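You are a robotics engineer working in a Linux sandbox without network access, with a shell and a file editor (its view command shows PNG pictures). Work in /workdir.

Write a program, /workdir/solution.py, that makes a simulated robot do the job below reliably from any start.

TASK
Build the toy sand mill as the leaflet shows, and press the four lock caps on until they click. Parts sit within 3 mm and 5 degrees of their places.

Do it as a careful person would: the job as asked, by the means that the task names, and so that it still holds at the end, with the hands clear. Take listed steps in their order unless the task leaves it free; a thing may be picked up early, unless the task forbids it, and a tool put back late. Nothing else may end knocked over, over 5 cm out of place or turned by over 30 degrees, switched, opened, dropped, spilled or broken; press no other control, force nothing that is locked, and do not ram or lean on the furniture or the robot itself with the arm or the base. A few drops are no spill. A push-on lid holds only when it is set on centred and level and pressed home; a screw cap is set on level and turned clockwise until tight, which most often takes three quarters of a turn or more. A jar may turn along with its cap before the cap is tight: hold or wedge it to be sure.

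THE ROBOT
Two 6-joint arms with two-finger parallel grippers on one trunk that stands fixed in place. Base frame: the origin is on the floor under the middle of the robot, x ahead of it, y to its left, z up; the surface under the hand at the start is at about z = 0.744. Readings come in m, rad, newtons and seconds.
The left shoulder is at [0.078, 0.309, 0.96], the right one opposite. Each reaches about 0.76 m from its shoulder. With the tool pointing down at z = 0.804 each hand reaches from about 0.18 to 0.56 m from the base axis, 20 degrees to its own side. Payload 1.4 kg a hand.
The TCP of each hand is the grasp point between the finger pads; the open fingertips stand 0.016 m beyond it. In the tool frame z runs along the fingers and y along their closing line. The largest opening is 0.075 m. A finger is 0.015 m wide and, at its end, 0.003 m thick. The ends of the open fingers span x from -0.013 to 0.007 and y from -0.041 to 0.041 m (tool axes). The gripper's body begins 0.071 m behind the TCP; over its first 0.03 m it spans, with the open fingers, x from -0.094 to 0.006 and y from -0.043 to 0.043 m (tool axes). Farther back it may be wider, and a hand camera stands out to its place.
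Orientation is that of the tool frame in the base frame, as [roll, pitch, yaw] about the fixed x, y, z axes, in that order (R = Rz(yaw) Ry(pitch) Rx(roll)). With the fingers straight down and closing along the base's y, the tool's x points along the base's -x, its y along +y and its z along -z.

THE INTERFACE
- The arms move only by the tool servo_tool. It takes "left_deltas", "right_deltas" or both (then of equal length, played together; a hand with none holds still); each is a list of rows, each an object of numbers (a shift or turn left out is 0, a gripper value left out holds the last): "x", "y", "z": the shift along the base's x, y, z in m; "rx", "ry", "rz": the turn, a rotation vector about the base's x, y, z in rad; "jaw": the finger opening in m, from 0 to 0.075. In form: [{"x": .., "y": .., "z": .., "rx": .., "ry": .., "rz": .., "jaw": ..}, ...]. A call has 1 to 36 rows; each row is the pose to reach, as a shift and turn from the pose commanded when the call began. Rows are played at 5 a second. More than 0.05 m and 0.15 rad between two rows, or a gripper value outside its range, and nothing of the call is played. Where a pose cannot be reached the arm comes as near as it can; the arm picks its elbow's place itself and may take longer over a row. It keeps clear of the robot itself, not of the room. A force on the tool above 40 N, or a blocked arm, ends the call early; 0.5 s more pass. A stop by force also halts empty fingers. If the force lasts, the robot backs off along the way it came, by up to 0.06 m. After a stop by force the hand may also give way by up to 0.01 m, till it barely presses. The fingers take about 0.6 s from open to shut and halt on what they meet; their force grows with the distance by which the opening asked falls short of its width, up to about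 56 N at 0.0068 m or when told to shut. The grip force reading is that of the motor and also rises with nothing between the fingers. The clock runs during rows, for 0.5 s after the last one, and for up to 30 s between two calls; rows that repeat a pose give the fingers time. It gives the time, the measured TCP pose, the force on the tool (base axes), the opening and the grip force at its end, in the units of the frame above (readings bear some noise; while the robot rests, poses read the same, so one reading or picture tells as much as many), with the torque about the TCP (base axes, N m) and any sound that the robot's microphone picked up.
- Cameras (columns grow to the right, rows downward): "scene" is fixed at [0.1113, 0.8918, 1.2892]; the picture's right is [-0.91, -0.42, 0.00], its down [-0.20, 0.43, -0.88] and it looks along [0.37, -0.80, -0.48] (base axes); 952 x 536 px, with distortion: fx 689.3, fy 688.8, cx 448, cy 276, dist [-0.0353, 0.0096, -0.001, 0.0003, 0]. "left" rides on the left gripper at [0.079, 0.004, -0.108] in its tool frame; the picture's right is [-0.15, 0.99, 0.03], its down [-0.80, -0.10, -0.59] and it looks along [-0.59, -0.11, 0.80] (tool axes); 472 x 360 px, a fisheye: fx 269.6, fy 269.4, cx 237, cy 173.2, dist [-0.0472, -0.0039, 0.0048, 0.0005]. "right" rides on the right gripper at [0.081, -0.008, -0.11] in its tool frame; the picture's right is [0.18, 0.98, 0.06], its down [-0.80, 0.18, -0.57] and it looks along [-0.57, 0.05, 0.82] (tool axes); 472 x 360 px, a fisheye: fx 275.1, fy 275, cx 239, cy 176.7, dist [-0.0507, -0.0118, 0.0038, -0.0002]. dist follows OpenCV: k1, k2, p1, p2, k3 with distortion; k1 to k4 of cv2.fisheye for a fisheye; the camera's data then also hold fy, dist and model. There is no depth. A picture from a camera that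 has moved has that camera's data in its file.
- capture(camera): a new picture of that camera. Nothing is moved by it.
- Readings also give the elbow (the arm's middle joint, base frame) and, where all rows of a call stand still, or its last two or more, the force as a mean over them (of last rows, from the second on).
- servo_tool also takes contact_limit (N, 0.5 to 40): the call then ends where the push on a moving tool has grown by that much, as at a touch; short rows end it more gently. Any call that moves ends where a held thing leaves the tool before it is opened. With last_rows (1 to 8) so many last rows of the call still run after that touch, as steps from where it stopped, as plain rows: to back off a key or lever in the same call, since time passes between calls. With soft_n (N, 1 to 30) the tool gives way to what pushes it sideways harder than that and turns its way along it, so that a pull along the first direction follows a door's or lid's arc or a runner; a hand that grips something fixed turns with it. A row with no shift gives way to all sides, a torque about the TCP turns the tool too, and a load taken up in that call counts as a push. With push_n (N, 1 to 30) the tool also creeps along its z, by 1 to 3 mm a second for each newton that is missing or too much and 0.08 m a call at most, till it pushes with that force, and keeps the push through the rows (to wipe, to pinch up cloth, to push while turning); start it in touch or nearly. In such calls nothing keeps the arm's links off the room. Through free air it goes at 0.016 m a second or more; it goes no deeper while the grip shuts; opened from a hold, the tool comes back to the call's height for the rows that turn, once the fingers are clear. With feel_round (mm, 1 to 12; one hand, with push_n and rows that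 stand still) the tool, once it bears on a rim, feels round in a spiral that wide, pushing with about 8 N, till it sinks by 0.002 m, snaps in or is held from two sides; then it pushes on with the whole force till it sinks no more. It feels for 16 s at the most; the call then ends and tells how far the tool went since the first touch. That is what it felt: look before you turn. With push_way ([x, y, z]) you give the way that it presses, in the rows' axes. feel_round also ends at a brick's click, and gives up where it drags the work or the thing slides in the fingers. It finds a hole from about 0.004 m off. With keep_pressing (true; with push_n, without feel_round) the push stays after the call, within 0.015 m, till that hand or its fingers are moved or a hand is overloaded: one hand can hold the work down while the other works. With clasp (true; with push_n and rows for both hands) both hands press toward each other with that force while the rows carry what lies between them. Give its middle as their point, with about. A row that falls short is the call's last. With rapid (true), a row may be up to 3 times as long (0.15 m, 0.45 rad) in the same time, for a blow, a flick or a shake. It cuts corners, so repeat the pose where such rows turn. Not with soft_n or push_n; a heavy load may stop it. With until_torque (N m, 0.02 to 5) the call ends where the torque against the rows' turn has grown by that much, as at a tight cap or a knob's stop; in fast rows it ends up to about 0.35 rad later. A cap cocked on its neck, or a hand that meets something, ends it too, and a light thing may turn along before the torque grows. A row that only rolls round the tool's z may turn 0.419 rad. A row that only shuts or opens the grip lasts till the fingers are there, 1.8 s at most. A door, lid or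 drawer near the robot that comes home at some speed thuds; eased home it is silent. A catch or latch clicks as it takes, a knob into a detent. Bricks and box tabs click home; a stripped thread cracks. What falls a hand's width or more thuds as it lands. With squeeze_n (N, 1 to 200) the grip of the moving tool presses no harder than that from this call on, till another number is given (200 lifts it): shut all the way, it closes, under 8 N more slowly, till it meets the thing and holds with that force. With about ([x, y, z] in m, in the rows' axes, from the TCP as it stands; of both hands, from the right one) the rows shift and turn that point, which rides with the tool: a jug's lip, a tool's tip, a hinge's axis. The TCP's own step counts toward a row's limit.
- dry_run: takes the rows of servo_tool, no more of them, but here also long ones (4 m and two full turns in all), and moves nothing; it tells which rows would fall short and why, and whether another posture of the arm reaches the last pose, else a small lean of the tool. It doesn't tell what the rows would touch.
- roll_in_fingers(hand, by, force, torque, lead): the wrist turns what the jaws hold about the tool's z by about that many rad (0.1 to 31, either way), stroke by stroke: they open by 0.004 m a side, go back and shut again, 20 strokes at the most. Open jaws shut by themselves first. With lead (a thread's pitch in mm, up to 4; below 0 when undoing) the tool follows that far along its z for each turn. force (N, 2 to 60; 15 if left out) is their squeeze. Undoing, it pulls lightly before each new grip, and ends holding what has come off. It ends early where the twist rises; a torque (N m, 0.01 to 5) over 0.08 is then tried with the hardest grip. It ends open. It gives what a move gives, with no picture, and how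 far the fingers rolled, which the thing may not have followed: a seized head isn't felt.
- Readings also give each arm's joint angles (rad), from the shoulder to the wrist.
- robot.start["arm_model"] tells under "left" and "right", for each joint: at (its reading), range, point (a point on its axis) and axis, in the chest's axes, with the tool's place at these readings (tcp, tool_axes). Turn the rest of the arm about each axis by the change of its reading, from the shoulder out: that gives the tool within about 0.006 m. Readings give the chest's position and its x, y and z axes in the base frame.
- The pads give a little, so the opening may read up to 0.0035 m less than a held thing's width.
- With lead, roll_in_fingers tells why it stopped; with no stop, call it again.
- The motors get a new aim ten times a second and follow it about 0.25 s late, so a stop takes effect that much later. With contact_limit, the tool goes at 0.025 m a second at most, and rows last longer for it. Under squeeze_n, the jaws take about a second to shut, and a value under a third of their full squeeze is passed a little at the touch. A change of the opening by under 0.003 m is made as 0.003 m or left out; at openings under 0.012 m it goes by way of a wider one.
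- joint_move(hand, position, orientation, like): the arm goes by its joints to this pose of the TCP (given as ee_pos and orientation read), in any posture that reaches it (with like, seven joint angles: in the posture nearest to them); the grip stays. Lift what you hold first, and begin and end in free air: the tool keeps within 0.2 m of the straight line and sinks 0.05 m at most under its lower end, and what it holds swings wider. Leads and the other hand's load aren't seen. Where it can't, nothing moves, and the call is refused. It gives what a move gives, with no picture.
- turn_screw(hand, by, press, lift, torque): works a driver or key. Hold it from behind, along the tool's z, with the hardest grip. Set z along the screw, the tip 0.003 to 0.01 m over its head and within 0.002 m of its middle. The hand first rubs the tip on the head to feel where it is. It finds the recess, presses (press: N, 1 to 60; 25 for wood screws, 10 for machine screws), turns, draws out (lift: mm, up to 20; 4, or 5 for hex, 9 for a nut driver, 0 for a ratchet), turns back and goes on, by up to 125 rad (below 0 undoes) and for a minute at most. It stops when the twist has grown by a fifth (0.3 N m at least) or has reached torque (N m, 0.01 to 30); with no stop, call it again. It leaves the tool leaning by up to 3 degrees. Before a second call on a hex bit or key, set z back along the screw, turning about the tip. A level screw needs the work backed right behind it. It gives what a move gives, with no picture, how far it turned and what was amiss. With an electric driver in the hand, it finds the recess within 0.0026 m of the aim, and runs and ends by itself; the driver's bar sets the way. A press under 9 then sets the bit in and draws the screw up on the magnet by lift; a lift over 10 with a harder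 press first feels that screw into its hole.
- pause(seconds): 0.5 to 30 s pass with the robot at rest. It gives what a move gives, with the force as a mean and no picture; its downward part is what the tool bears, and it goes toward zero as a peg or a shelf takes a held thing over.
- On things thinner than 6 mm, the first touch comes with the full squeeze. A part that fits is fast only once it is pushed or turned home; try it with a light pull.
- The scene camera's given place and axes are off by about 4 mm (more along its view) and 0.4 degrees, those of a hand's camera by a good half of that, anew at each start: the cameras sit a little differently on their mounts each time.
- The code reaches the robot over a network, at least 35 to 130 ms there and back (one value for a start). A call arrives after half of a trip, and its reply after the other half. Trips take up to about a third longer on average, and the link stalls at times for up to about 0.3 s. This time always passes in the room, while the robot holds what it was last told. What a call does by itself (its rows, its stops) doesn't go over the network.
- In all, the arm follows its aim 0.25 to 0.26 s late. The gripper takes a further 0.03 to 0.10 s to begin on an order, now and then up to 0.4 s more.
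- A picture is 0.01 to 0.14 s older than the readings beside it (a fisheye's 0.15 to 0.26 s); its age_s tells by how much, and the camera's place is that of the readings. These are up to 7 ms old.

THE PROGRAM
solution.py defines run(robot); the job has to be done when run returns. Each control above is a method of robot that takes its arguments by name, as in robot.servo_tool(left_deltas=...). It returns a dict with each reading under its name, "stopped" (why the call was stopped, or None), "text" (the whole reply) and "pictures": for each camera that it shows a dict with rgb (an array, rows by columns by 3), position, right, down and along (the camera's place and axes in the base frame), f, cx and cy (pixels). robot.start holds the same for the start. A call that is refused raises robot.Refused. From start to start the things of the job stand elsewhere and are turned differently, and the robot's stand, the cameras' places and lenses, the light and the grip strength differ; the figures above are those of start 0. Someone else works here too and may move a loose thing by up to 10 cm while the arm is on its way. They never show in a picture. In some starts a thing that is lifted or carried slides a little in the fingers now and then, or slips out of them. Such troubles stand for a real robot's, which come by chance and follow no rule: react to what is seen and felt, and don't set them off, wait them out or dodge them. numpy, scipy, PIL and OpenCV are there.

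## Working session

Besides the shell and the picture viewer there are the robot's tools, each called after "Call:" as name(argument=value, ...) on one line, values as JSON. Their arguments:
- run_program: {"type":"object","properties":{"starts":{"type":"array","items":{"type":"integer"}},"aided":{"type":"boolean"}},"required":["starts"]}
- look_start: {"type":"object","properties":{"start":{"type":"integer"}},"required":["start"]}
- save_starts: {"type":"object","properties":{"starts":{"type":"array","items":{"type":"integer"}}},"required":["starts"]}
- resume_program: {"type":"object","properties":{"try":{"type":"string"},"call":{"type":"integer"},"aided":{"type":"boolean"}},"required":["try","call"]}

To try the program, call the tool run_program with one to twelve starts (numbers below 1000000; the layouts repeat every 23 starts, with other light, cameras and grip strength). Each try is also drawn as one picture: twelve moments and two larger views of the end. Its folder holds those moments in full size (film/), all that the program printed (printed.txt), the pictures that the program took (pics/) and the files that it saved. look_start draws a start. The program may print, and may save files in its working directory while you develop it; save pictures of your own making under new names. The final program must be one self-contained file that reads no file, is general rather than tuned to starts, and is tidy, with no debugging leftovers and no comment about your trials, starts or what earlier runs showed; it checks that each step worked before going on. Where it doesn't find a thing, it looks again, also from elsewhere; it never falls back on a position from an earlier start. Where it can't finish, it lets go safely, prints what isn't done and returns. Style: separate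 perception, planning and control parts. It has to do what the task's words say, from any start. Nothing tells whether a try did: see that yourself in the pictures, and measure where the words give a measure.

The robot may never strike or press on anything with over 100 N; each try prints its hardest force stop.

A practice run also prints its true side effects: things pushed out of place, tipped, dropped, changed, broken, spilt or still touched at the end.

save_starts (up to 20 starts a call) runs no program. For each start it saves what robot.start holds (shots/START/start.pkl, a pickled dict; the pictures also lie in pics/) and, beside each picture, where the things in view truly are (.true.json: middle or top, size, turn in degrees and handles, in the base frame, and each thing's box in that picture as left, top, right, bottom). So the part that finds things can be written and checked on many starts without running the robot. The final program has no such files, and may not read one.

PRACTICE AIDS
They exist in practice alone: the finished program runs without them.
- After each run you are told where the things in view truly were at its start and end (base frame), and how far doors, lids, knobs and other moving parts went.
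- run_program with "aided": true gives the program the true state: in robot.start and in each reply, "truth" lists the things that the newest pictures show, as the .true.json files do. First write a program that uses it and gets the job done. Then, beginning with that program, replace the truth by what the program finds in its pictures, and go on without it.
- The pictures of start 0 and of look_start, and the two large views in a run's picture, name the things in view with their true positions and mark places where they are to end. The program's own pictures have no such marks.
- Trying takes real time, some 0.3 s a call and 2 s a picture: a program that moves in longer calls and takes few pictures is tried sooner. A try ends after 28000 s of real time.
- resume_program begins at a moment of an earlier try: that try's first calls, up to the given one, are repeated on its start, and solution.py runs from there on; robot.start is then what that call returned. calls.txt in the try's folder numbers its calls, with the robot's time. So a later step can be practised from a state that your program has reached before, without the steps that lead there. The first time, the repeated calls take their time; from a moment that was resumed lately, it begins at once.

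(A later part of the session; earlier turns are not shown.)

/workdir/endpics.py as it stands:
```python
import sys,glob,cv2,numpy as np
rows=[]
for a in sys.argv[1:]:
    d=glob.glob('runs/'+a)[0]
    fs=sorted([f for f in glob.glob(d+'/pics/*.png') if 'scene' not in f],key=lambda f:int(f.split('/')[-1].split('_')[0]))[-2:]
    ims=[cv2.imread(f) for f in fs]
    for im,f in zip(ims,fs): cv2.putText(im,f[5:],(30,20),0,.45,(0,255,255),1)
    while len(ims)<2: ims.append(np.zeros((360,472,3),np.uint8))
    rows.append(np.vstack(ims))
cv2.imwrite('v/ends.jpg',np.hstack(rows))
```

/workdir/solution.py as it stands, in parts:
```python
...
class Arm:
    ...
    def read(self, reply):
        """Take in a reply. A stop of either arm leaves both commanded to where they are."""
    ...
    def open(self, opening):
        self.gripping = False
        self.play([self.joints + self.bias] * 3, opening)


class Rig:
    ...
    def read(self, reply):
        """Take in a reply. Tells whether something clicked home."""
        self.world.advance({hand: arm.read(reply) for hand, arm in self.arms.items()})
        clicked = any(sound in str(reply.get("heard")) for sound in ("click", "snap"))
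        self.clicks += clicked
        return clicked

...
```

Call:
run_program(starts=[312,313,314,315,316,317,318,319,320,321,322])

```text
start 312: the program ran to its end; ended at 621 s after 383 calls; force stops 0; side effects: none; picture: runs/061_start312/film.png
truly, at the start (base frame, m): mill base middle [0.497, 0.311, 0.761], turned -174.0 degrees; short side frame middle [0.336, 0.638, 0.783], turned 11.0 degrees; short side frame middle [0.347, 0.741, 0.783], turned 144.0 degrees; big paddle wheel middle [0.513, -0.019, 0.782], turned 112.0 degrees; tall side frame middle [0.46, 0.465, 0.797], turned -103.0 degrees; tall side frame middle [0.564, 0.501, 0.797], turned -91.0 degrees; small paddle wheel middle [0.313, 0.161, 0.773], turned -15.0 degrees; top deck middle [0.502, 0.143, 0.759], turned 2.0 degrees; sand hopper middle [0.309, 0.353, 0.775], turned -163.0 degrees; hopper sieve middle [0.315, -0.033, 0.76], turned -140.0 degrees; lock cap middle [0.264, -0.156, 0.756], turned 153.0 degrees; lock cap middle [0.34, 0.261, 0.756], turned 12.0 degrees; lock cap middle [0.265, 0.085, 0.756], turned -75.0 degrees; lock cap middle [0.213, 0.102, 0.756], turned -137.0 degrees; leaflet middle [0.757, 0.237, 0.881], turned -101.0 degrees
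truly, at the end (base frame, m): mill base middle [0.497, 0.311, 0.761], turned -174.0 degrees; short side frame middle [0.493, 0.345, 0.794], turned 6.0 degrees; short side frame middle [0.501, 0.277, 0.794], turned 6.0 degrees; big paddle wheel middle [0.497, 0.311, 0.8], turned -173.0 degrees; tall side frame middle [0.493, 0.345, 0.863], turned -174.0 degrees; tall side frame middle [0.501, 0.277, 0.863], turned -174.0 degrees; small paddle wheel middle [0.497, 0.311, 0.866], turned 6.0 degrees; top deck middle [0.496, 0.311, 0.907], turned 6.0 degrees; sand hopper middle [0.497, 0.311, 0.93], turned 122.0 degrees; hopper sieve middle [0.497, 0.311, 0.962], turned -99.0 degrees; lock cap middle [0.531, 0.349, 0.911], turned -137.0 degrees; lock cap middle [0.463, 0.273, 0.911], turned -23.0 degrees; lock cap middle [0.539, 0.281, 0.911], turned 28.0 degrees; lock cap middle [0.456, 0.341, 0.911], turned -83.0 degrees
Setback: the lock cap isn't where it was
The sand mill is built, and all four caps clicked.

start 313: the program ran to its end; ended at 753 s after 433 calls; force stops 0; side effects: none; picture: runs/061_start313/film.png
truly, at the start (base frame, m): mill base middle [0.545, 0.191, 0.758], turned -71.0 degrees; short side frame middle [0.656, 0.414, 0.781], turned -74.0 degrees; short side frame middle [0.536, 0.415, 0.781], turned -110.0 degrees; big paddle wheel middle [0.408, 0.533, 0.781], turned -150.0 degrees; tall side frame middle [0.662, 0.249, 0.796], turned 129.0 degrees; tall side frame middle [0.551, 0.581, 0.796], turned 135.0 degrees; small paddle wheel middle [0.386, 0.287, 0.772], turned 56.0 degrees; top deck middle [0.668, 0.05, 0.756], turned -71.0 degrees; sand hopper middle [0.663, -0.16, 0.773], turned -165.0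 degrees; hopper sieve middle [0.555, -0.24, 0.757], turned -37.0 degrees; lock cap middle [0.344, 0.161, 0.754], turned 14.0 degrees; lock cap middle [0.494, 0.046, 0.754], turned 125.0 degrees; lock cap middle [0.439, 0.135, 0.754], turned 78.0 degrees; lock cap middle [0.408, -0.02, 0.754], turned -135.0 degrees
truly, at the end (base frame, m): mill base middle [0.544, 0.192, 0.758], turned -71.0 degrees; short side frame middle [0.578, 0.204, 0.793], turned -71.0 degrees; short side frame middle [0.51, 0.181, 0.793], turned 109.0 degrees; big paddle wheel middle [0.545, 0.192, 0.8], turned 109.0 degrees; tall side frame middle [0.578, 0.204, 0.866], turned 109.0 degrees; tall side frame middle [0.51, 0.181, 0.866], turned 109.0 degrees; small paddle wheel middle [0.546, 0.193, 0.869], turned -71.0 degrees; top deck middle [0.545, 0.192, 0.912], turned -71.0 degrees; sand hopper middle [0.545, 0.192, 0.936], turned -149.0 degrees; hopper sieve middle [0.544, 0.192, 0.969], turned 32.0 degrees; lock cap middle [0.523, 0.143, 0.916], turned -3.0 degrees; lock cap middle [0.565, 0.242, 0.916], turned 172.0 degrees; lock cap middle [0.591, 0.167, 0.916], turned 62.0 degrees; lock cap middle [0.497, 0.218, 0.916], turned -110.0 degrees
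The sand mill is built, and all four caps clicked.

start 314: the program ran to its end; ended at 863 s after 470 calls; force stops 0; side effects: none; picture: runs/061_start314/film.png
truly, at the start (base frame, m): mill base middle [0.488, 0.048, 0.746], turned 157.0 degrees; short side frame middle [0.709, 0.362, 0.768], turned -28.0 degrees; short side frame middle [0.626, 0.188, 0.768], turned -98.0 degrees; big paddle wheel middle [0.549, 0.356, 0.768], turned 54.0 degrees; tall side frame middle [0.492, 0.249, 0.783], turned -95.0 degrees; tall side frame middle [0.755, 0.263, 0.783], turned 150.0 degrees; small paddle wheel middle [0.369, -0.197, 0.759], turned -108.0 degrees; top deck middle [0.559, -0.164, 0.745], turned 122.0 degrees; sand hopper middle [0.723, -0.388, 0.761], turned -144.0 degrees; hopper sieve middle [0.488, -0.367, 0.745], turned 38.0 degrees; lock cap middle [0.693, -0.3, 0.742], turned 155.0 degrees; lock cap middle [0.461, 0.173, 0.742], turned -131.0 degrees; lock cap middle [0.68, 0.072, 0.742], turned 60.0 degrees; lock cap middle [0.397, -0.034, 0.742], turned 118.0 degrees
truly, at the end (base frame, m): mill base middle [0.488, 0.048, 0.746], turned 156.0 degrees; short side frame middle [0.502, 0.08, 0.78], turned -24.0 degrees; short side frame middle [0.474, 0.017, 0.78], turned 156.0 degrees; big paddle wheel middle [0.488, 0.049, 0.786], turned -25.0 degrees; tall side frame middle [0.474, 0.017, 0.849], turned -24.0 degrees; tall side frame middle [0.502, 0.079, 0.849], turned 156.0 degrees; small paddle wheel middle [0.489, 0.049, 0.851], turned 156.0 degrees; top deck middle [0.487, 0.048, 0.892], turned 155.0 degrees; sand hopper middle [0.488, 0.048, 0.915], turned -92.0 degrees; hopper sieve middle [0.488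, 0.047, 0.947], turned 86.0 degrees; lock cap middle [0.537, 0.064, 0.896], turned -171.0 degrees; lock cap middle [0.468, 0.095, 0.896], turned -167.0 degrees; lock cap middle [0.508, 0.002, 0.896], turned 66.0 degrees; lock cap middle [0.439, 0.033, 0.896], turned 143.0 degrees
Setback: the small paddle wheel isn't where it was
The sand mill is built, and all four caps clicked.

start 315: the program ran to its end; ended at 1220 s after 714 calls; force stops 0; side effects: none; picture: runs/061_start315/film.png
truly, at the start (base frame, m): mill base middle [0.59, -0.016, 0.743], turned -114.0 degrees; short side frame middle [0.439, 0.279, 0.764], turned 5.0 degrees; short side frame middle [0.473, 0.179, 0.764], turned 105.0 degrees; big paddle wheel middle [0.421, -0.126, 0.764], turned 122.0 degrees; tall side frame middle [0.558, 0.363, 0.778], turned 5.0 degrees; tall side frame middle [0.536, 0.202, 0.778], turned -75.0 degrees; small paddle wheel middle [0.443, 0.387, 0.755], turned 113.0 degrees; top deck middle [0.786, -0.198, 0.741], turned 108.0 degrees; sand hopper middle [0.627, -0.297, 0.757], turned 162.0 degrees; hopper sieve middle [0.381, -0.312, 0.742], turned 173.0 degrees; lock cap middle [0.47, -0.193, 0.739], turned -55.0 degrees; lock cap middle [0.622, -0.181, 0.739], turned 30.0 degrees; lock cap middle [0.447, -0.265, 0.739], turned 43.0 degrees; lock cap middle [0.563, -0.337, 0.739], turned -135.0 degrees
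truly, at the end (base frame, m): mill base middle [0.562, -0.028, 0.743], turned -131.0 degrees; short side frame middle [0.588, -0.05, 0.775], turned 49.0 degrees; short side frame middle [0.537, -0.006, 0.775], turned -131.0 degrees; big paddle wheel middle [0.562, -0.027, 0.782], turned -131.0 degrees; tall side frame middle [0.588, -0.05, 0.844], turned -131.0 degrees; tall side frame middle [0.537, -0.006, 0.844], turned -131.0 degrees; small paddle wheel middle [0.562, -0.027, 0.846], turned -131.0 degrees; top deck middle [0.563, -0.027, 0.887], turned 49.0 degrees; sand hopper middle [0.563, -0.027, 0.909], turned -177.0 degrees; hopper sieve middle [0.564, -0.028, 0.94], turned -100.0 degrees; lock cap middle [0.613, -0.022, 0.89], turned -38.0 degrees; lock cap middle [0.562, 0.023, 0.89], turned 65.0 degrees; lock cap middle [0.512, -0.034, 0.89], turned 77.0 degrees; lock cap middle [0.563, -0.078, 0.89], turned -91.0 degrees
Setback: the lock cap doesn't get to its seat
The sand mill is built, and all four caps clicked.

start 316: the program ran to its end; ended at 763 s after 412 calls; force stops 0; side effects: none; picture: runs/061_start316/film.png
truly, at the start (base frame, m): mill base middle [0.476, 0.057, 0.761], turned -162.0 degrees; short side frame middle [0.65, 0.143, 0.782], turned -3.0 degrees; short side frame middle [0.632, 0.206, 0.782], turned 12.0 degrees; big paddle wheel middle [0.476, -0.134, 0.782], turned 117.0 degrees; tall side frame middle [0.441, 0.264, 0.796], turned -118.0 degrees; tall side frame middle [0.623, 0.317, 0.796], turned -48.0 degrees; small paddle wheel middle [0.544, 0.447, 0.773], turned -26.0 degrees; top deck middle [0.666, 0.009, 0.759], turned -43.0 degrees; sand hopper middle [0.649, -0.235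, 0.775], turned 5.0 degrees; hopper sieve middle [0.4, -0.371, 0.76], turned -68.0 degrees; lock cap middle [0.371, -0.245, 0.756], turned 31.0 degrees; lock cap middle [0.456, -0.229, 0.756], turned 177.0 degrees; lock cap middle [0.529, -0.391, 0.756], turned 65.0 degrees; lock cap middle [0.759, -0.116, 0.756], turned 163.0 degrees
truly, at the end (base frame, m): mill base middle [0.477, 0.058, 0.761], turned -162.0 degrees; short side frame middle [0.487, 0.026, 0.793], turned 18.0 degrees; short side frame middle [0.466, 0.09, 0.793], turned 18.0 degrees; big paddle wheel middle [0.477, 0.057, 0.8], turned -161.0 degrees; tall side frame middle [0.466, 0.09, 0.862], turned -162.0 degrees; tall side frame middle [0.487, 0.026, 0.862], turned -162.0 degrees; small paddle wheel middle [0.476, 0.058, 0.865], turned 18.0 degrees; top deck middle [0.476, 0.058, 0.905], turned 18.0 degrees; sand hopper middle [0.477, 0.058, 0.928], turned 44.0 degrees; hopper sieve middle [0.476, 0.057, 0.959], turned -19.0 degrees; lock cap middle [0.502, 0.102, 0.909], turned 116.0 degrees; lock cap middle [0.523, 0.038, 0.909], turned -172.0 degrees; lock cap middle [0.451, 0.014, 0.909], turned 86.0 degrees; lock cap middle [0.43, 0.078, 0.909], turned 160.0 degrees
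Setback: the hopper sieve has moved
The sand mill is built, and all four caps clicked.

start 317: the program ran to its end; ended at 824 s after 485 calls; force stops 0; side effects: none; picture: runs/061_start317/film.png
truly, at the start (base frame, m): mill base middle [0.535, 0.068, 0.748], turned -53.0 degrees; short side frame middle [0.63, 0.297, 0.77], turned 103.0 degrees; short side frame middle [0.49, 0.278, 0.77], turned -112.0 degrees; big paddle wheel middle [0.428, 0.394, 0.77], turned 106.0 degrees; tall side frame middle [0.711, 0.344, 0.784], turned -89.0 degrees; tall side frame middle [0.342, 0.245, 0.784], turned 108.0 degrees; small paddle wheel middle [0.654, -0.259, 0.761], turned -43.0 degrees; top deck middle [0.504, -0.165, 0.747], turned 169.0 degrees; sand hopper middle [0.352, -0.17, 0.762], turned 149.0 degrees; hopper sieve middle [0.518, -0.324, 0.747], turned 90.0 degrees; lock cap middle [0.398, -0.248, 0.744], turned -148.0 degrees; lock cap middle [0.63, -0.135, 0.744], turned 16.0 degrees; lock cap middle [0.302, 0.087, 0.744], turned 73.0 degrees; lock cap middle [0.398, 0.172, 0.744], turned 110.0 degrees
truly, at the end (base frame, m): mill base middle [0.535, 0.067, 0.748], turned -54.0 degrees; short side frame middle [0.563, 0.087, 0.781], turned 126.0 degrees; short side frame middle [0.508, 0.047, 0.781], turned 126.0 degrees; big paddle wheel middle [0.536, 0.067, 0.787], turned 126.0 degrees; tall side frame middle [0.563, 0.087, 0.849], turned -54.0 degrees; tall side frame middle [0.508, 0.047, 0.849], turned 126.0 degrees; small paddle wheel middle [0.535, 0.066, 0.852], turned 126.0 degrees; top deck middle [0.536, 0.067, 0.893], turned 126.0 degrees; sand hopper middle [0.535, 0.067, 0.915], turned 174.0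 degrees; hopper sieve middle [0.535, 0.067, 0.946], turned 124.0 degrees; lock cap middle [0.531, 0.017, 0.896], turned -174.0 degrees; lock cap middle [0.585, 0.057, 0.896], turned 31.0 degrees; lock cap middle [0.54, 0.117, 0.896], turned 149.0 degrees; lock cap middle [0.486, 0.077, 0.896], turned 122.0 degrees
The sand mill is built, and all four caps clicked.

start 318: the program ran to its end; ended at 872 s after 467 calls; force stops 0; side effects: none; picture: runs/061_start318/film.png
truly, at the start (base frame, m): mill base middle [0.483, 0.114, 0.761], turned -93.0 degrees; short side frame middle [0.494, -0.024, 0.783], turned 164.0 degrees; short side frame middle [0.625, 0.17, 0.783], turned -76.0 degrees; big paddle wheel middle [0.323, 0.204, 0.782], turned -75.0 degrees; tall side frame middle [0.485, 0.287, 0.796], turned -110.0 degrees; tall side frame middle [0.596, 0.372, 0.796], turned -49.0 degrees; small paddle wheel middle [0.708, 0.337, 0.774], turned 114.0 degrees; top deck middle [0.318, 0.044, 0.759], turned -103.0 degrees; sand hopper middle [0.659, -0.211, 0.775], turned -101.0 degrees; hopper sieve middle [0.415, -0.294, 0.76], turned 23.0 degrees; lock cap middle [0.587, -0.075, 0.757], turned -114.0 degrees; lock cap middle [0.584, -0.204, 0.757], turned 75.0 degrees; lock cap middle [0.296, -0.326, 0.757], turned -20.0 degrees; lock cap middle [0.444, -0.227, 0.757], turned 74.0 degrees
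truly, at the end (base frame, m): mill base middle [0.484, 0.114, 0.761], turned -94.0 degrees; short side frame middle [0.451, 0.116, 0.794], turned 86.0 degrees; short side frame middle [0.517, 0.111, 0.794], turned -93.0 degrees; big paddle wheel middle [0.485, 0.113, 0.8], turned -94.0 degrees; tall side frame middle [0.451, 0.116, 0.861], turned 86.0 degrees; tall side frame middle [0.518, 0.111, 0.861], turned -93.0 degrees; small paddle wheel middle [0.485, 0.113, 0.864], turned -93.0 degrees; top deck middle [0.485, 0.114, 0.904], turned -94.0 degrees; sand hopper middle [0.484, 0.113, 0.926], turned -56.0 degrees; hopper sieve middle [0.484, 0.113, 0.957], turned 8.0 degrees; lock cap middle [0.515, 0.074, 0.908], turned -100.0 degrees; lock cap middle [0.52, 0.148, 0.908], turned 160.0 degrees; lock cap middle [0.453, 0.153, 0.907], turned 105.0 degrees; lock cap middle [0.449, 0.079, 0.907], turned 101.0 degrees
Setback: the small paddle wheel has shifted in the fingers
Setback: the lock cap isn't where it was
The sand mill is built, and all four caps clicked.

start 319: the program ran to its end; ended at 1075 s after 600 calls; force stops 0; side effects: none; picture: runs/061_start319/film.png
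truly, at the start (base frame, m): mill base middle [0.397, 0.023, 0.75], turned 84.0 degrees; short side frame middle [0.524, 0.238, 0.773], turned -179.0 degrees; short side frame middle [0.613, 0.236, 0.773], turned -81.0 degrees; big paddle wheel middle [0.543, -0.071, 0.772], turned 59.0 degrees; tall side frame middle [0.662, 0.085, 0.787], turned 94.0 degrees; tall side frame middle [0.426, 0.199, 0.787], turned -43.0 degrees; small paddle wheel middle [0.515, 0.397, 0.763], turned 154.0 degrees; top deck middle [0.585, -0.221, 0.748], turned -149.0 degrees; sand hopper middle [0.39, -0.172, 0.765], turned -112.0 degrees; hopper sieve middle [0.403, -0.276, 0.749], turned 116.0 degrees; lock cap middle [0.692, -0.234, 0.745], turned 6.0 degrees; lock cap middle [0.598, -0.417, 0.745], turned -27.0 degrees; lock cap middle [0.311, -0.071, 0.745], turned 138.0 degrees; lock cap middle [0.346, -0.362, 0.745], turned -169.0 degrees
truly, at the end (base frame, m): mill base middle [0.397, 0.024, 0.75], turned 85.0 degrees; short side frame middle [0.362, 0.027, 0.784], turned 85.0 degrees; short side frame middle [0.433, 0.02, 0.784], turned -95.0 degrees; big paddle wheel middle [0.398, 0.024, 0.791], turned 85.0 degrees; tall side frame middle [0.433, 0.02, 0.857], turned 85.0 degrees; tall side frame middle [0.362, 0.026, 0.857], turned -95.0 degrees; small paddle wheel middle [0.398, 0.023, 0.86], turned 85.0 degrees; top deck middle [0.398, 0.023, 0.902], turned -95.0 degrees; sand hopper middle [0.399, 0.023, 0.926], turned -68.0 degrees; hopper sieve middle [0.399, 0.023, 0.959], turned 149.0 degrees; lock cap middle [0.359, -0.013, 0.906], turned 30.0 degrees; lock cap middle [0.366, 0.066, 0.906], turned 86.0 degrees; lock cap middle [0.43, -0.02, 0.906],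 turned 68.0 degrees; lock cap middle [0.437, 0.059, 0.906], turned 168.0 degrees
Setback: the short side frame or its seat has shifted
Setback: stopped in row 11 (right hand): the held thing left the tool; the commanded pose is now the measured one
Setback: the sand hopper has moved
Setback: the fingers don't get to the lock cap
Setback: the hopper sieve doesn't seem to sit right
The sand mill is built, and all four caps clicked.

start 320: the program ran to its end; ended at 693 s after 396 calls; force stops 0; side effects: none; picture: runs/061_start320/film.png
truly, at the start (base frame, m): mill base middle [0.422, 0.058, 0.761], turned -135.0 degrees; short side frame middle [0.397, 0.236, 0.782], turned 46.0 degrees; short side frame middle [0.614, 0.414, 0.782], turned 159.0 degrees; big paddle wheel middle [0.397, 0.396, 0.782], turned -123.0 degrees; tall side frame middle [0.331, 0.267, 0.796], turned -114.0 degrees; tall side frame middle [0.483, 0.227, 0.796], turned -92.0 degrees; small paddle wheel middle [0.544, -0.313, 0.773], turned -89.0 degrees; top deck middle [0.624, 0.077, 0.759], turned -86.0 degrees; sand hopper middle [0.578, -0.062, 0.775], turned -44.0 degrees; hopper sieve middle [0.413, -0.11, 0.76], turned 176.0 degrees; lock cap middle [0.372, -0.319, 0.756], turned -173.0 degrees; lock cap middle [0.496, -0.238, 0.756], turned 164.0 degrees; lock cap middle [0.373, -0.199, 0.756], turned -46.0 degrees; lock cap middle [0.264, -0.286, 0.756], turned -155.0 degrees
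truly, at the end (base frame, m): mill base middle [0.421, 0.058, 0.761], turned -135.0 degrees; short side frame middle [0.398, 0.082, 0.793], turned 45.0 degrees; short side frame middle [0.445, 0.035, 0.793], turned -135.0 degrees; big paddle wheel middle [0.423, 0.058, 0.799], turned -135.0 degrees; tall side frame middle [0.446, 0.035, 0.861], turned -135.0 degrees; tall side frame middle [0.398, 0.082, 0.861], turned 45.0 degrees; small paddle wheel middle [0.422, 0.058, 0.863], turned 45.0 degrees; top deck middle [0.422, 0.059, 0.903], turned -135.0 degrees; sand hopper middle [0.422, 0.059, 0.926], turned -27.0 degrees; hopper sieve middle [0.421, 0.06, 0.956], turned 162.0 degrees; lock cap middle [0.419, 0.009, 0.907], turned -96.0 degrees; lock cap middle [0.472, 0.061, 0.907], turned -156.0 degrees; lock cap middle [0.372, 0.056, 0.907], turned -18.0 degrees; lock cap middle [0.425, 0.108, 0.907], turned -103.0 degrees
The sand mill is built, and all four caps clicked.

start 321: the program ran to its end; ended at 712 s after 394 calls; force stops 0; side effects: none; picture: runs/061_start321/film.png
truly, at the start (base frame, m): mill base middle [0.335, 0.112, 0.744], turned 173.0 degrees; short side frame middle [0.471, 0.276, 0.766], turned 97.0 degrees; short side frame middle [0.403, 0.438, 0.766], turned 80.0 degrees; big paddle wheel middle [0.545, -0.393, 0.766], turned -11.0 degrees; tall side frame middle [0.393, 0.274, 0.781], turned -92.0 degrees; tall side frame middle [0.538, 0.035, 0.781], turned 51.0 degrees; small paddle wheel middle [0.518, 0.468, 0.757], turned -112.0 degrees; top deck middle [0.567, -0.195, 0.742], turned -11.0 degrees; sand hopper middle [0.416, -0.145, 0.759], turned 92.0 degrees; hopper sieve middle [0.333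, -0.431, 0.743], turned 48.0 degrees; lock cap middle [0.501, -0.272, 0.74], turned 17.0 degrees; lock cap middle [0.31, -0.154, 0.74], turned 102.0 degrees; lock cap middle [0.322, -0.054, 0.74], turned 156.0 degrees; lock cap middle [0.306, 0.01, 0.74], turned 135.0 degrees
truly, at the end (base frame, m): mill base middle [0.335, 0.111, 0.744], turned 173.0 degrees; short side frame middle [0.331, 0.076, 0.778], turned 173.0 degrees; short side frame middle [0.34, 0.146, 0.778], turned -7.0 degrees; big paddle wheel middle [0.336, 0.111, 0.785], turned -7.0 degrees; tall side frame middle [0.331, 0.076, 0.849], turned -7.0 degrees; tall side frame middle [0.34, 0.146, 0.849], turned -7.0 degrees; small paddle wheel middle [0.336, 0.112, 0.852], turned 173.0 degrees; top deck middle [0.336, 0.111, 0.894], turned -7.0 degrees; sand hopper middle [0.336, 0.111, 0.917], turned 138.0 degrees; hopper sieve middle [0.336, 0.111, 0.949], turned -145.0 degrees; lock cap middle [0.302, 0.151, 0.898], turned 91.0 degrees; lock cap middle [0.379, 0.141, 0.898], turned 164.0 degrees; lock cap middle [0.293, 0.081, 0.898], turned -165.0 degrees; lock cap middle [0.37, 0.071, 0.898], turned 146.0 degrees
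Setback: the hopper sieve doesn't seem to sit right
The sand mill is built, and all four caps clicked.

start 322: the program ran to its end; ended at 790 s after 441 calls; force stops 0; side effects: none; picture: runs/061_start322/film.png
truly, at the start (base frame, m): mill base middle [0.445, 0.115, 0.756], turned 86.0 degrees; short side frame middle [0.636, 0.216, 0.778], turned -39.0 degrees; short side frame middle [0.557, 0.429, 0.778], turned -177.0 degrees; big paddle wheel middle [0.702, -0.279, 0.778], turned 176.0 degrees; tall side frame middle [0.481, 0.292, 0.793], turned -94.0 degrees; tall side frame middle [0.552, 0.32, 0.793], turned -105.0 degrees; small paddle wheel middle [0.325, 0.208, 0.769], turned 13.0 degrees; top deck middle [0.515, -0.144, 0.755], turned -50.0 degrees; sand hopper middle [0.347, 0.348, 0.771], turned 26.0 degrees; hopper sieve middle [0.485, -0.26, 0.755], turned -42.0 degrees; lock cap middle [0.365, -0.206, 0.752], turned 38.0 degrees; lock cap middle [0.385, -0.132, 0.752], turned -153.0 degrees; lock cap middle [0.603, -0.322, 0.752], turned 87.0 degrees; lock cap middle [0.347, 0.054, 0.752], turned 90.0 degrees
truly, at the end (base frame, m): mill base middle [0.445, 0.116, 0.756], turned 86.0 degrees; short side frame middle [0.48, 0.114, 0.79], turned -94.0 degrees; short side frame middle [0.411, 0.119, 0.79], turned 86.0 degrees; big paddle wheel middle [0.446, 0.116, 0.796], turned -95.0 degrees; tall side frame middle [0.479, 0.113, 0.86], turned 86.0 degrees; tall side frame middle [0.411, 0.118, 0.86], turned 86.0 degrees; small paddle wheel middle [0.446, 0.116, 0.862], turned -94.0 degrees; top deck middle [0.445, 0.116, 0.904], turned -94.0 degrees; sand hopper middle [0.445, 0.115, 0.927], turned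 29.0 degrees; hopper sieve middle [0.445, 0.115, 0.958], turned -2.0 degrees; lock cap middle [0.476, 0.075, 0.907], turned -2.0 degrees; lock cap middle [0.408, 0.08, 0.907], turned -139.0 degrees; lock cap middle [0.414, 0.156, 0.907], turned 133.0 degrees; lock cap middle [0.482, 0.151, 0.907], turned 71.0 degrees
Setback: the tall side frame doesn't seem to sit right
Setback: the tall side frame doesn't seem to sit right
The sand mill is built, and all four caps clicked.
```

```bash
cd /workdir && python3 endpics.py 060_start303 061_start319 061_start321 061_start322 && python3 - <<'E'
import glob,cv2,numpy as np
fs=sorted(glob.glob('runs/060_start303/pics/*_scene.png'),key=lambda f:int(f.split('/')[-1].split('_')[0]))
pick=[fs[i] for i in (-15,-13,-11,-1)]
ims=[cv2.putText(cv2.imread(f),f[5:],(20,25),0,.7,(0,255,255),2) for f in pick]
cv2.imwrite('v/s303.jpg',np.vstack([np.hstack(ims[:2]),np.hstack(ims[2:])]))
E
grep -c "left the tool" runs/06[01]_*/printed.txt | grep -v ":0"; cmp solution.py runs/061_start322/solution.py && echo "final file = tested file"; grep -n "open(\|pickle\|truth\|dbg" solution.py
```

```text
runs/060_start304/printed.txt:1
runs/060_start307/printed.txt:1
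runs/060_start308/printed.txt:1
runs/060_start309/printed.txt:2
runs/060_start311/printed.txt:1
runs/061_start319/printed.txt:1
final file = tested file
2299:    def open(self, opening):
2525:            arm.open(hold.opening(RELEASE_SLACK))
2529:    def lower_and_open(self, arm, T):
2535:        arm.open(arm.gap + PAD_GIVE + RELEASE_SLACK)
2540:        self.lower_and_open(arm, shifted(goal @ inverse(part.node.guess().T), -0.001 * EZ))
2576:        arm.open(arm.gap + PAD_GIVE + RELEASE_SLACK)
2642:                self.lower_and_open(arm, self.picked_at if arm.gap > self.EMPTY_GAP else arm.tool)
```

View /workdir/v/ends.jpg

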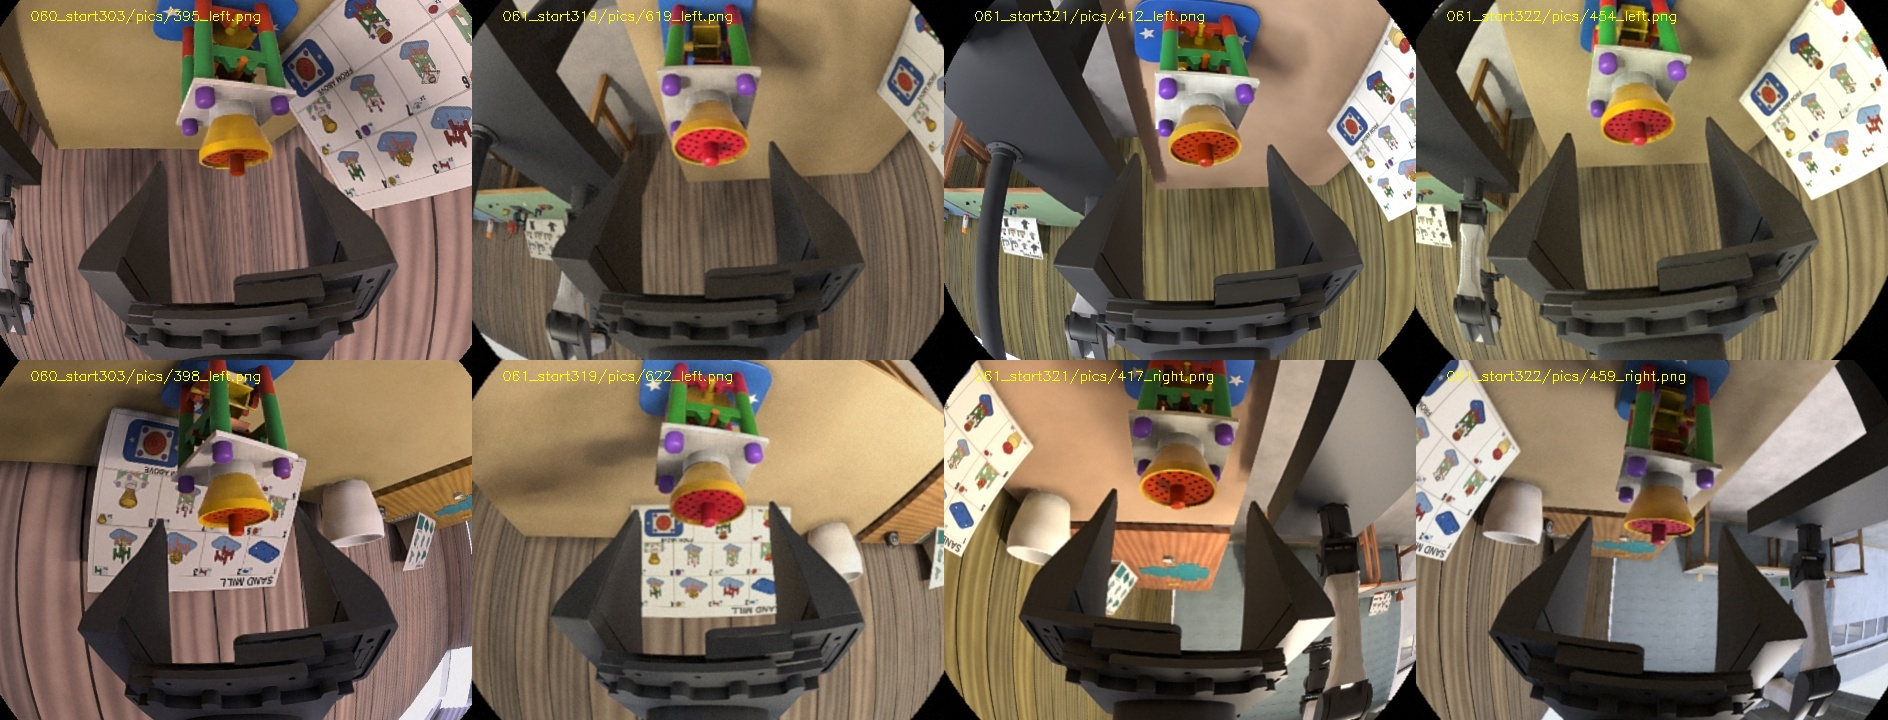

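View /workdir/v/s303.jpg

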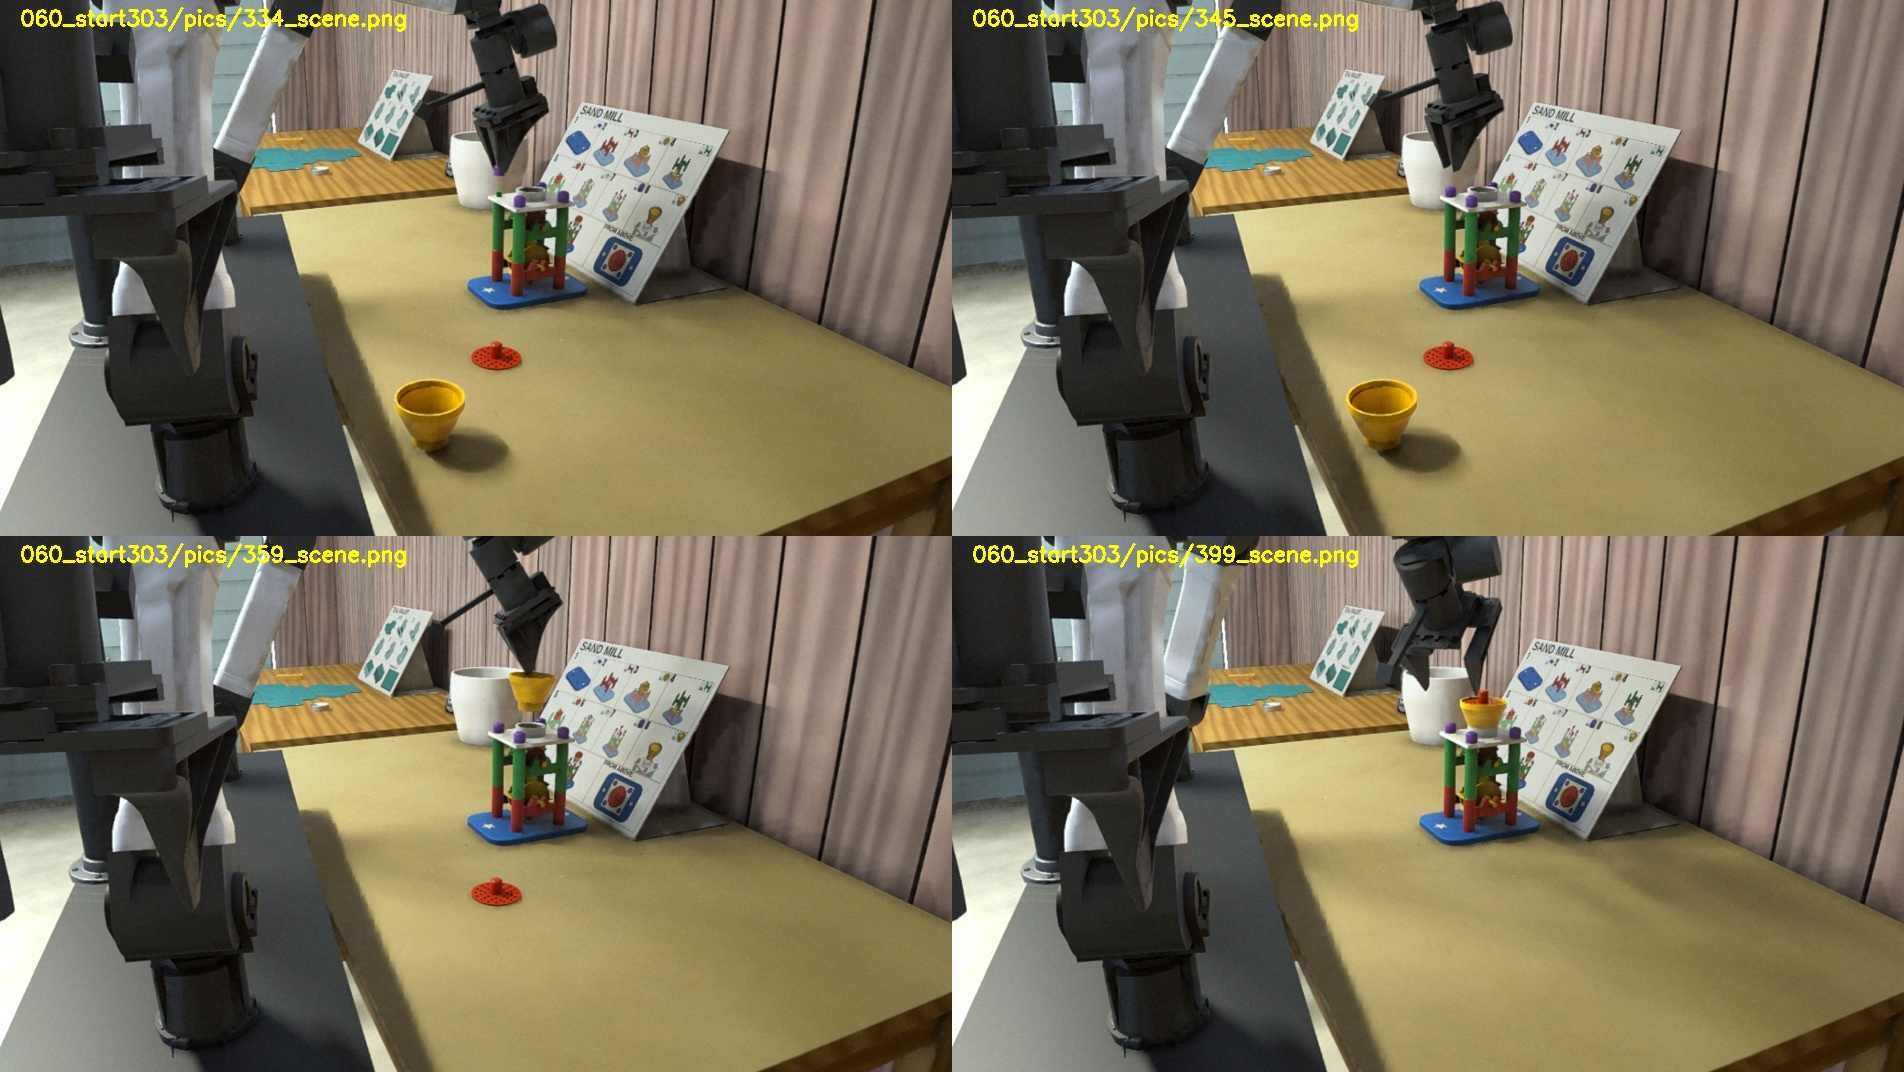

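```bash
cd /workdir && cmp solution.py bak/solution_060.py && echo "identical to tested build" && python -c "import ast;ast.parse(open('solution.py').read());print('parses')" && wc -l solution.py && echo "--- imports" && grep -nE "^\s*(import|from) " solution.py && echo "--- file access / truth / debug" && (grep -nE "open\(|imread|imwrite|pickle|np\.load|np\.save|truth|DEBUG|TODO" solution.py || echo none)
```

```text
identical to tested build
parses
2800 solution.py
--- imports
1:import collections
2:import functools
3:import itertools
4:import math
6:import cv2
7:import numpy as np
8:from scipy import ndimage
9:from scipy.spatial import ConvexHull, cKDTree
10:from scipy.spatial.transform import Rotation
--- file access / truth / debug
2299:    def open(self, opening):
2525:            arm.open(hold.opening(RELEASE_SLACK))
2529:    def lower_and_open(self, arm, T):
2535:        arm.open(arm.gap + PAD_GIVE + RELEASE_SLACK)
2540:        self.lower_and_open(arm, shifted(goal @ inverse(part.node.guess().T), -0.001 * EZ))
2576:        arm.open(arm.gap + PAD_GIVE + RELEASE_SLACK)
2642:                self.lower_and_open(arm, self.picked_at if arm.gap > self.EMPTY_GAP else arm.tool)
```

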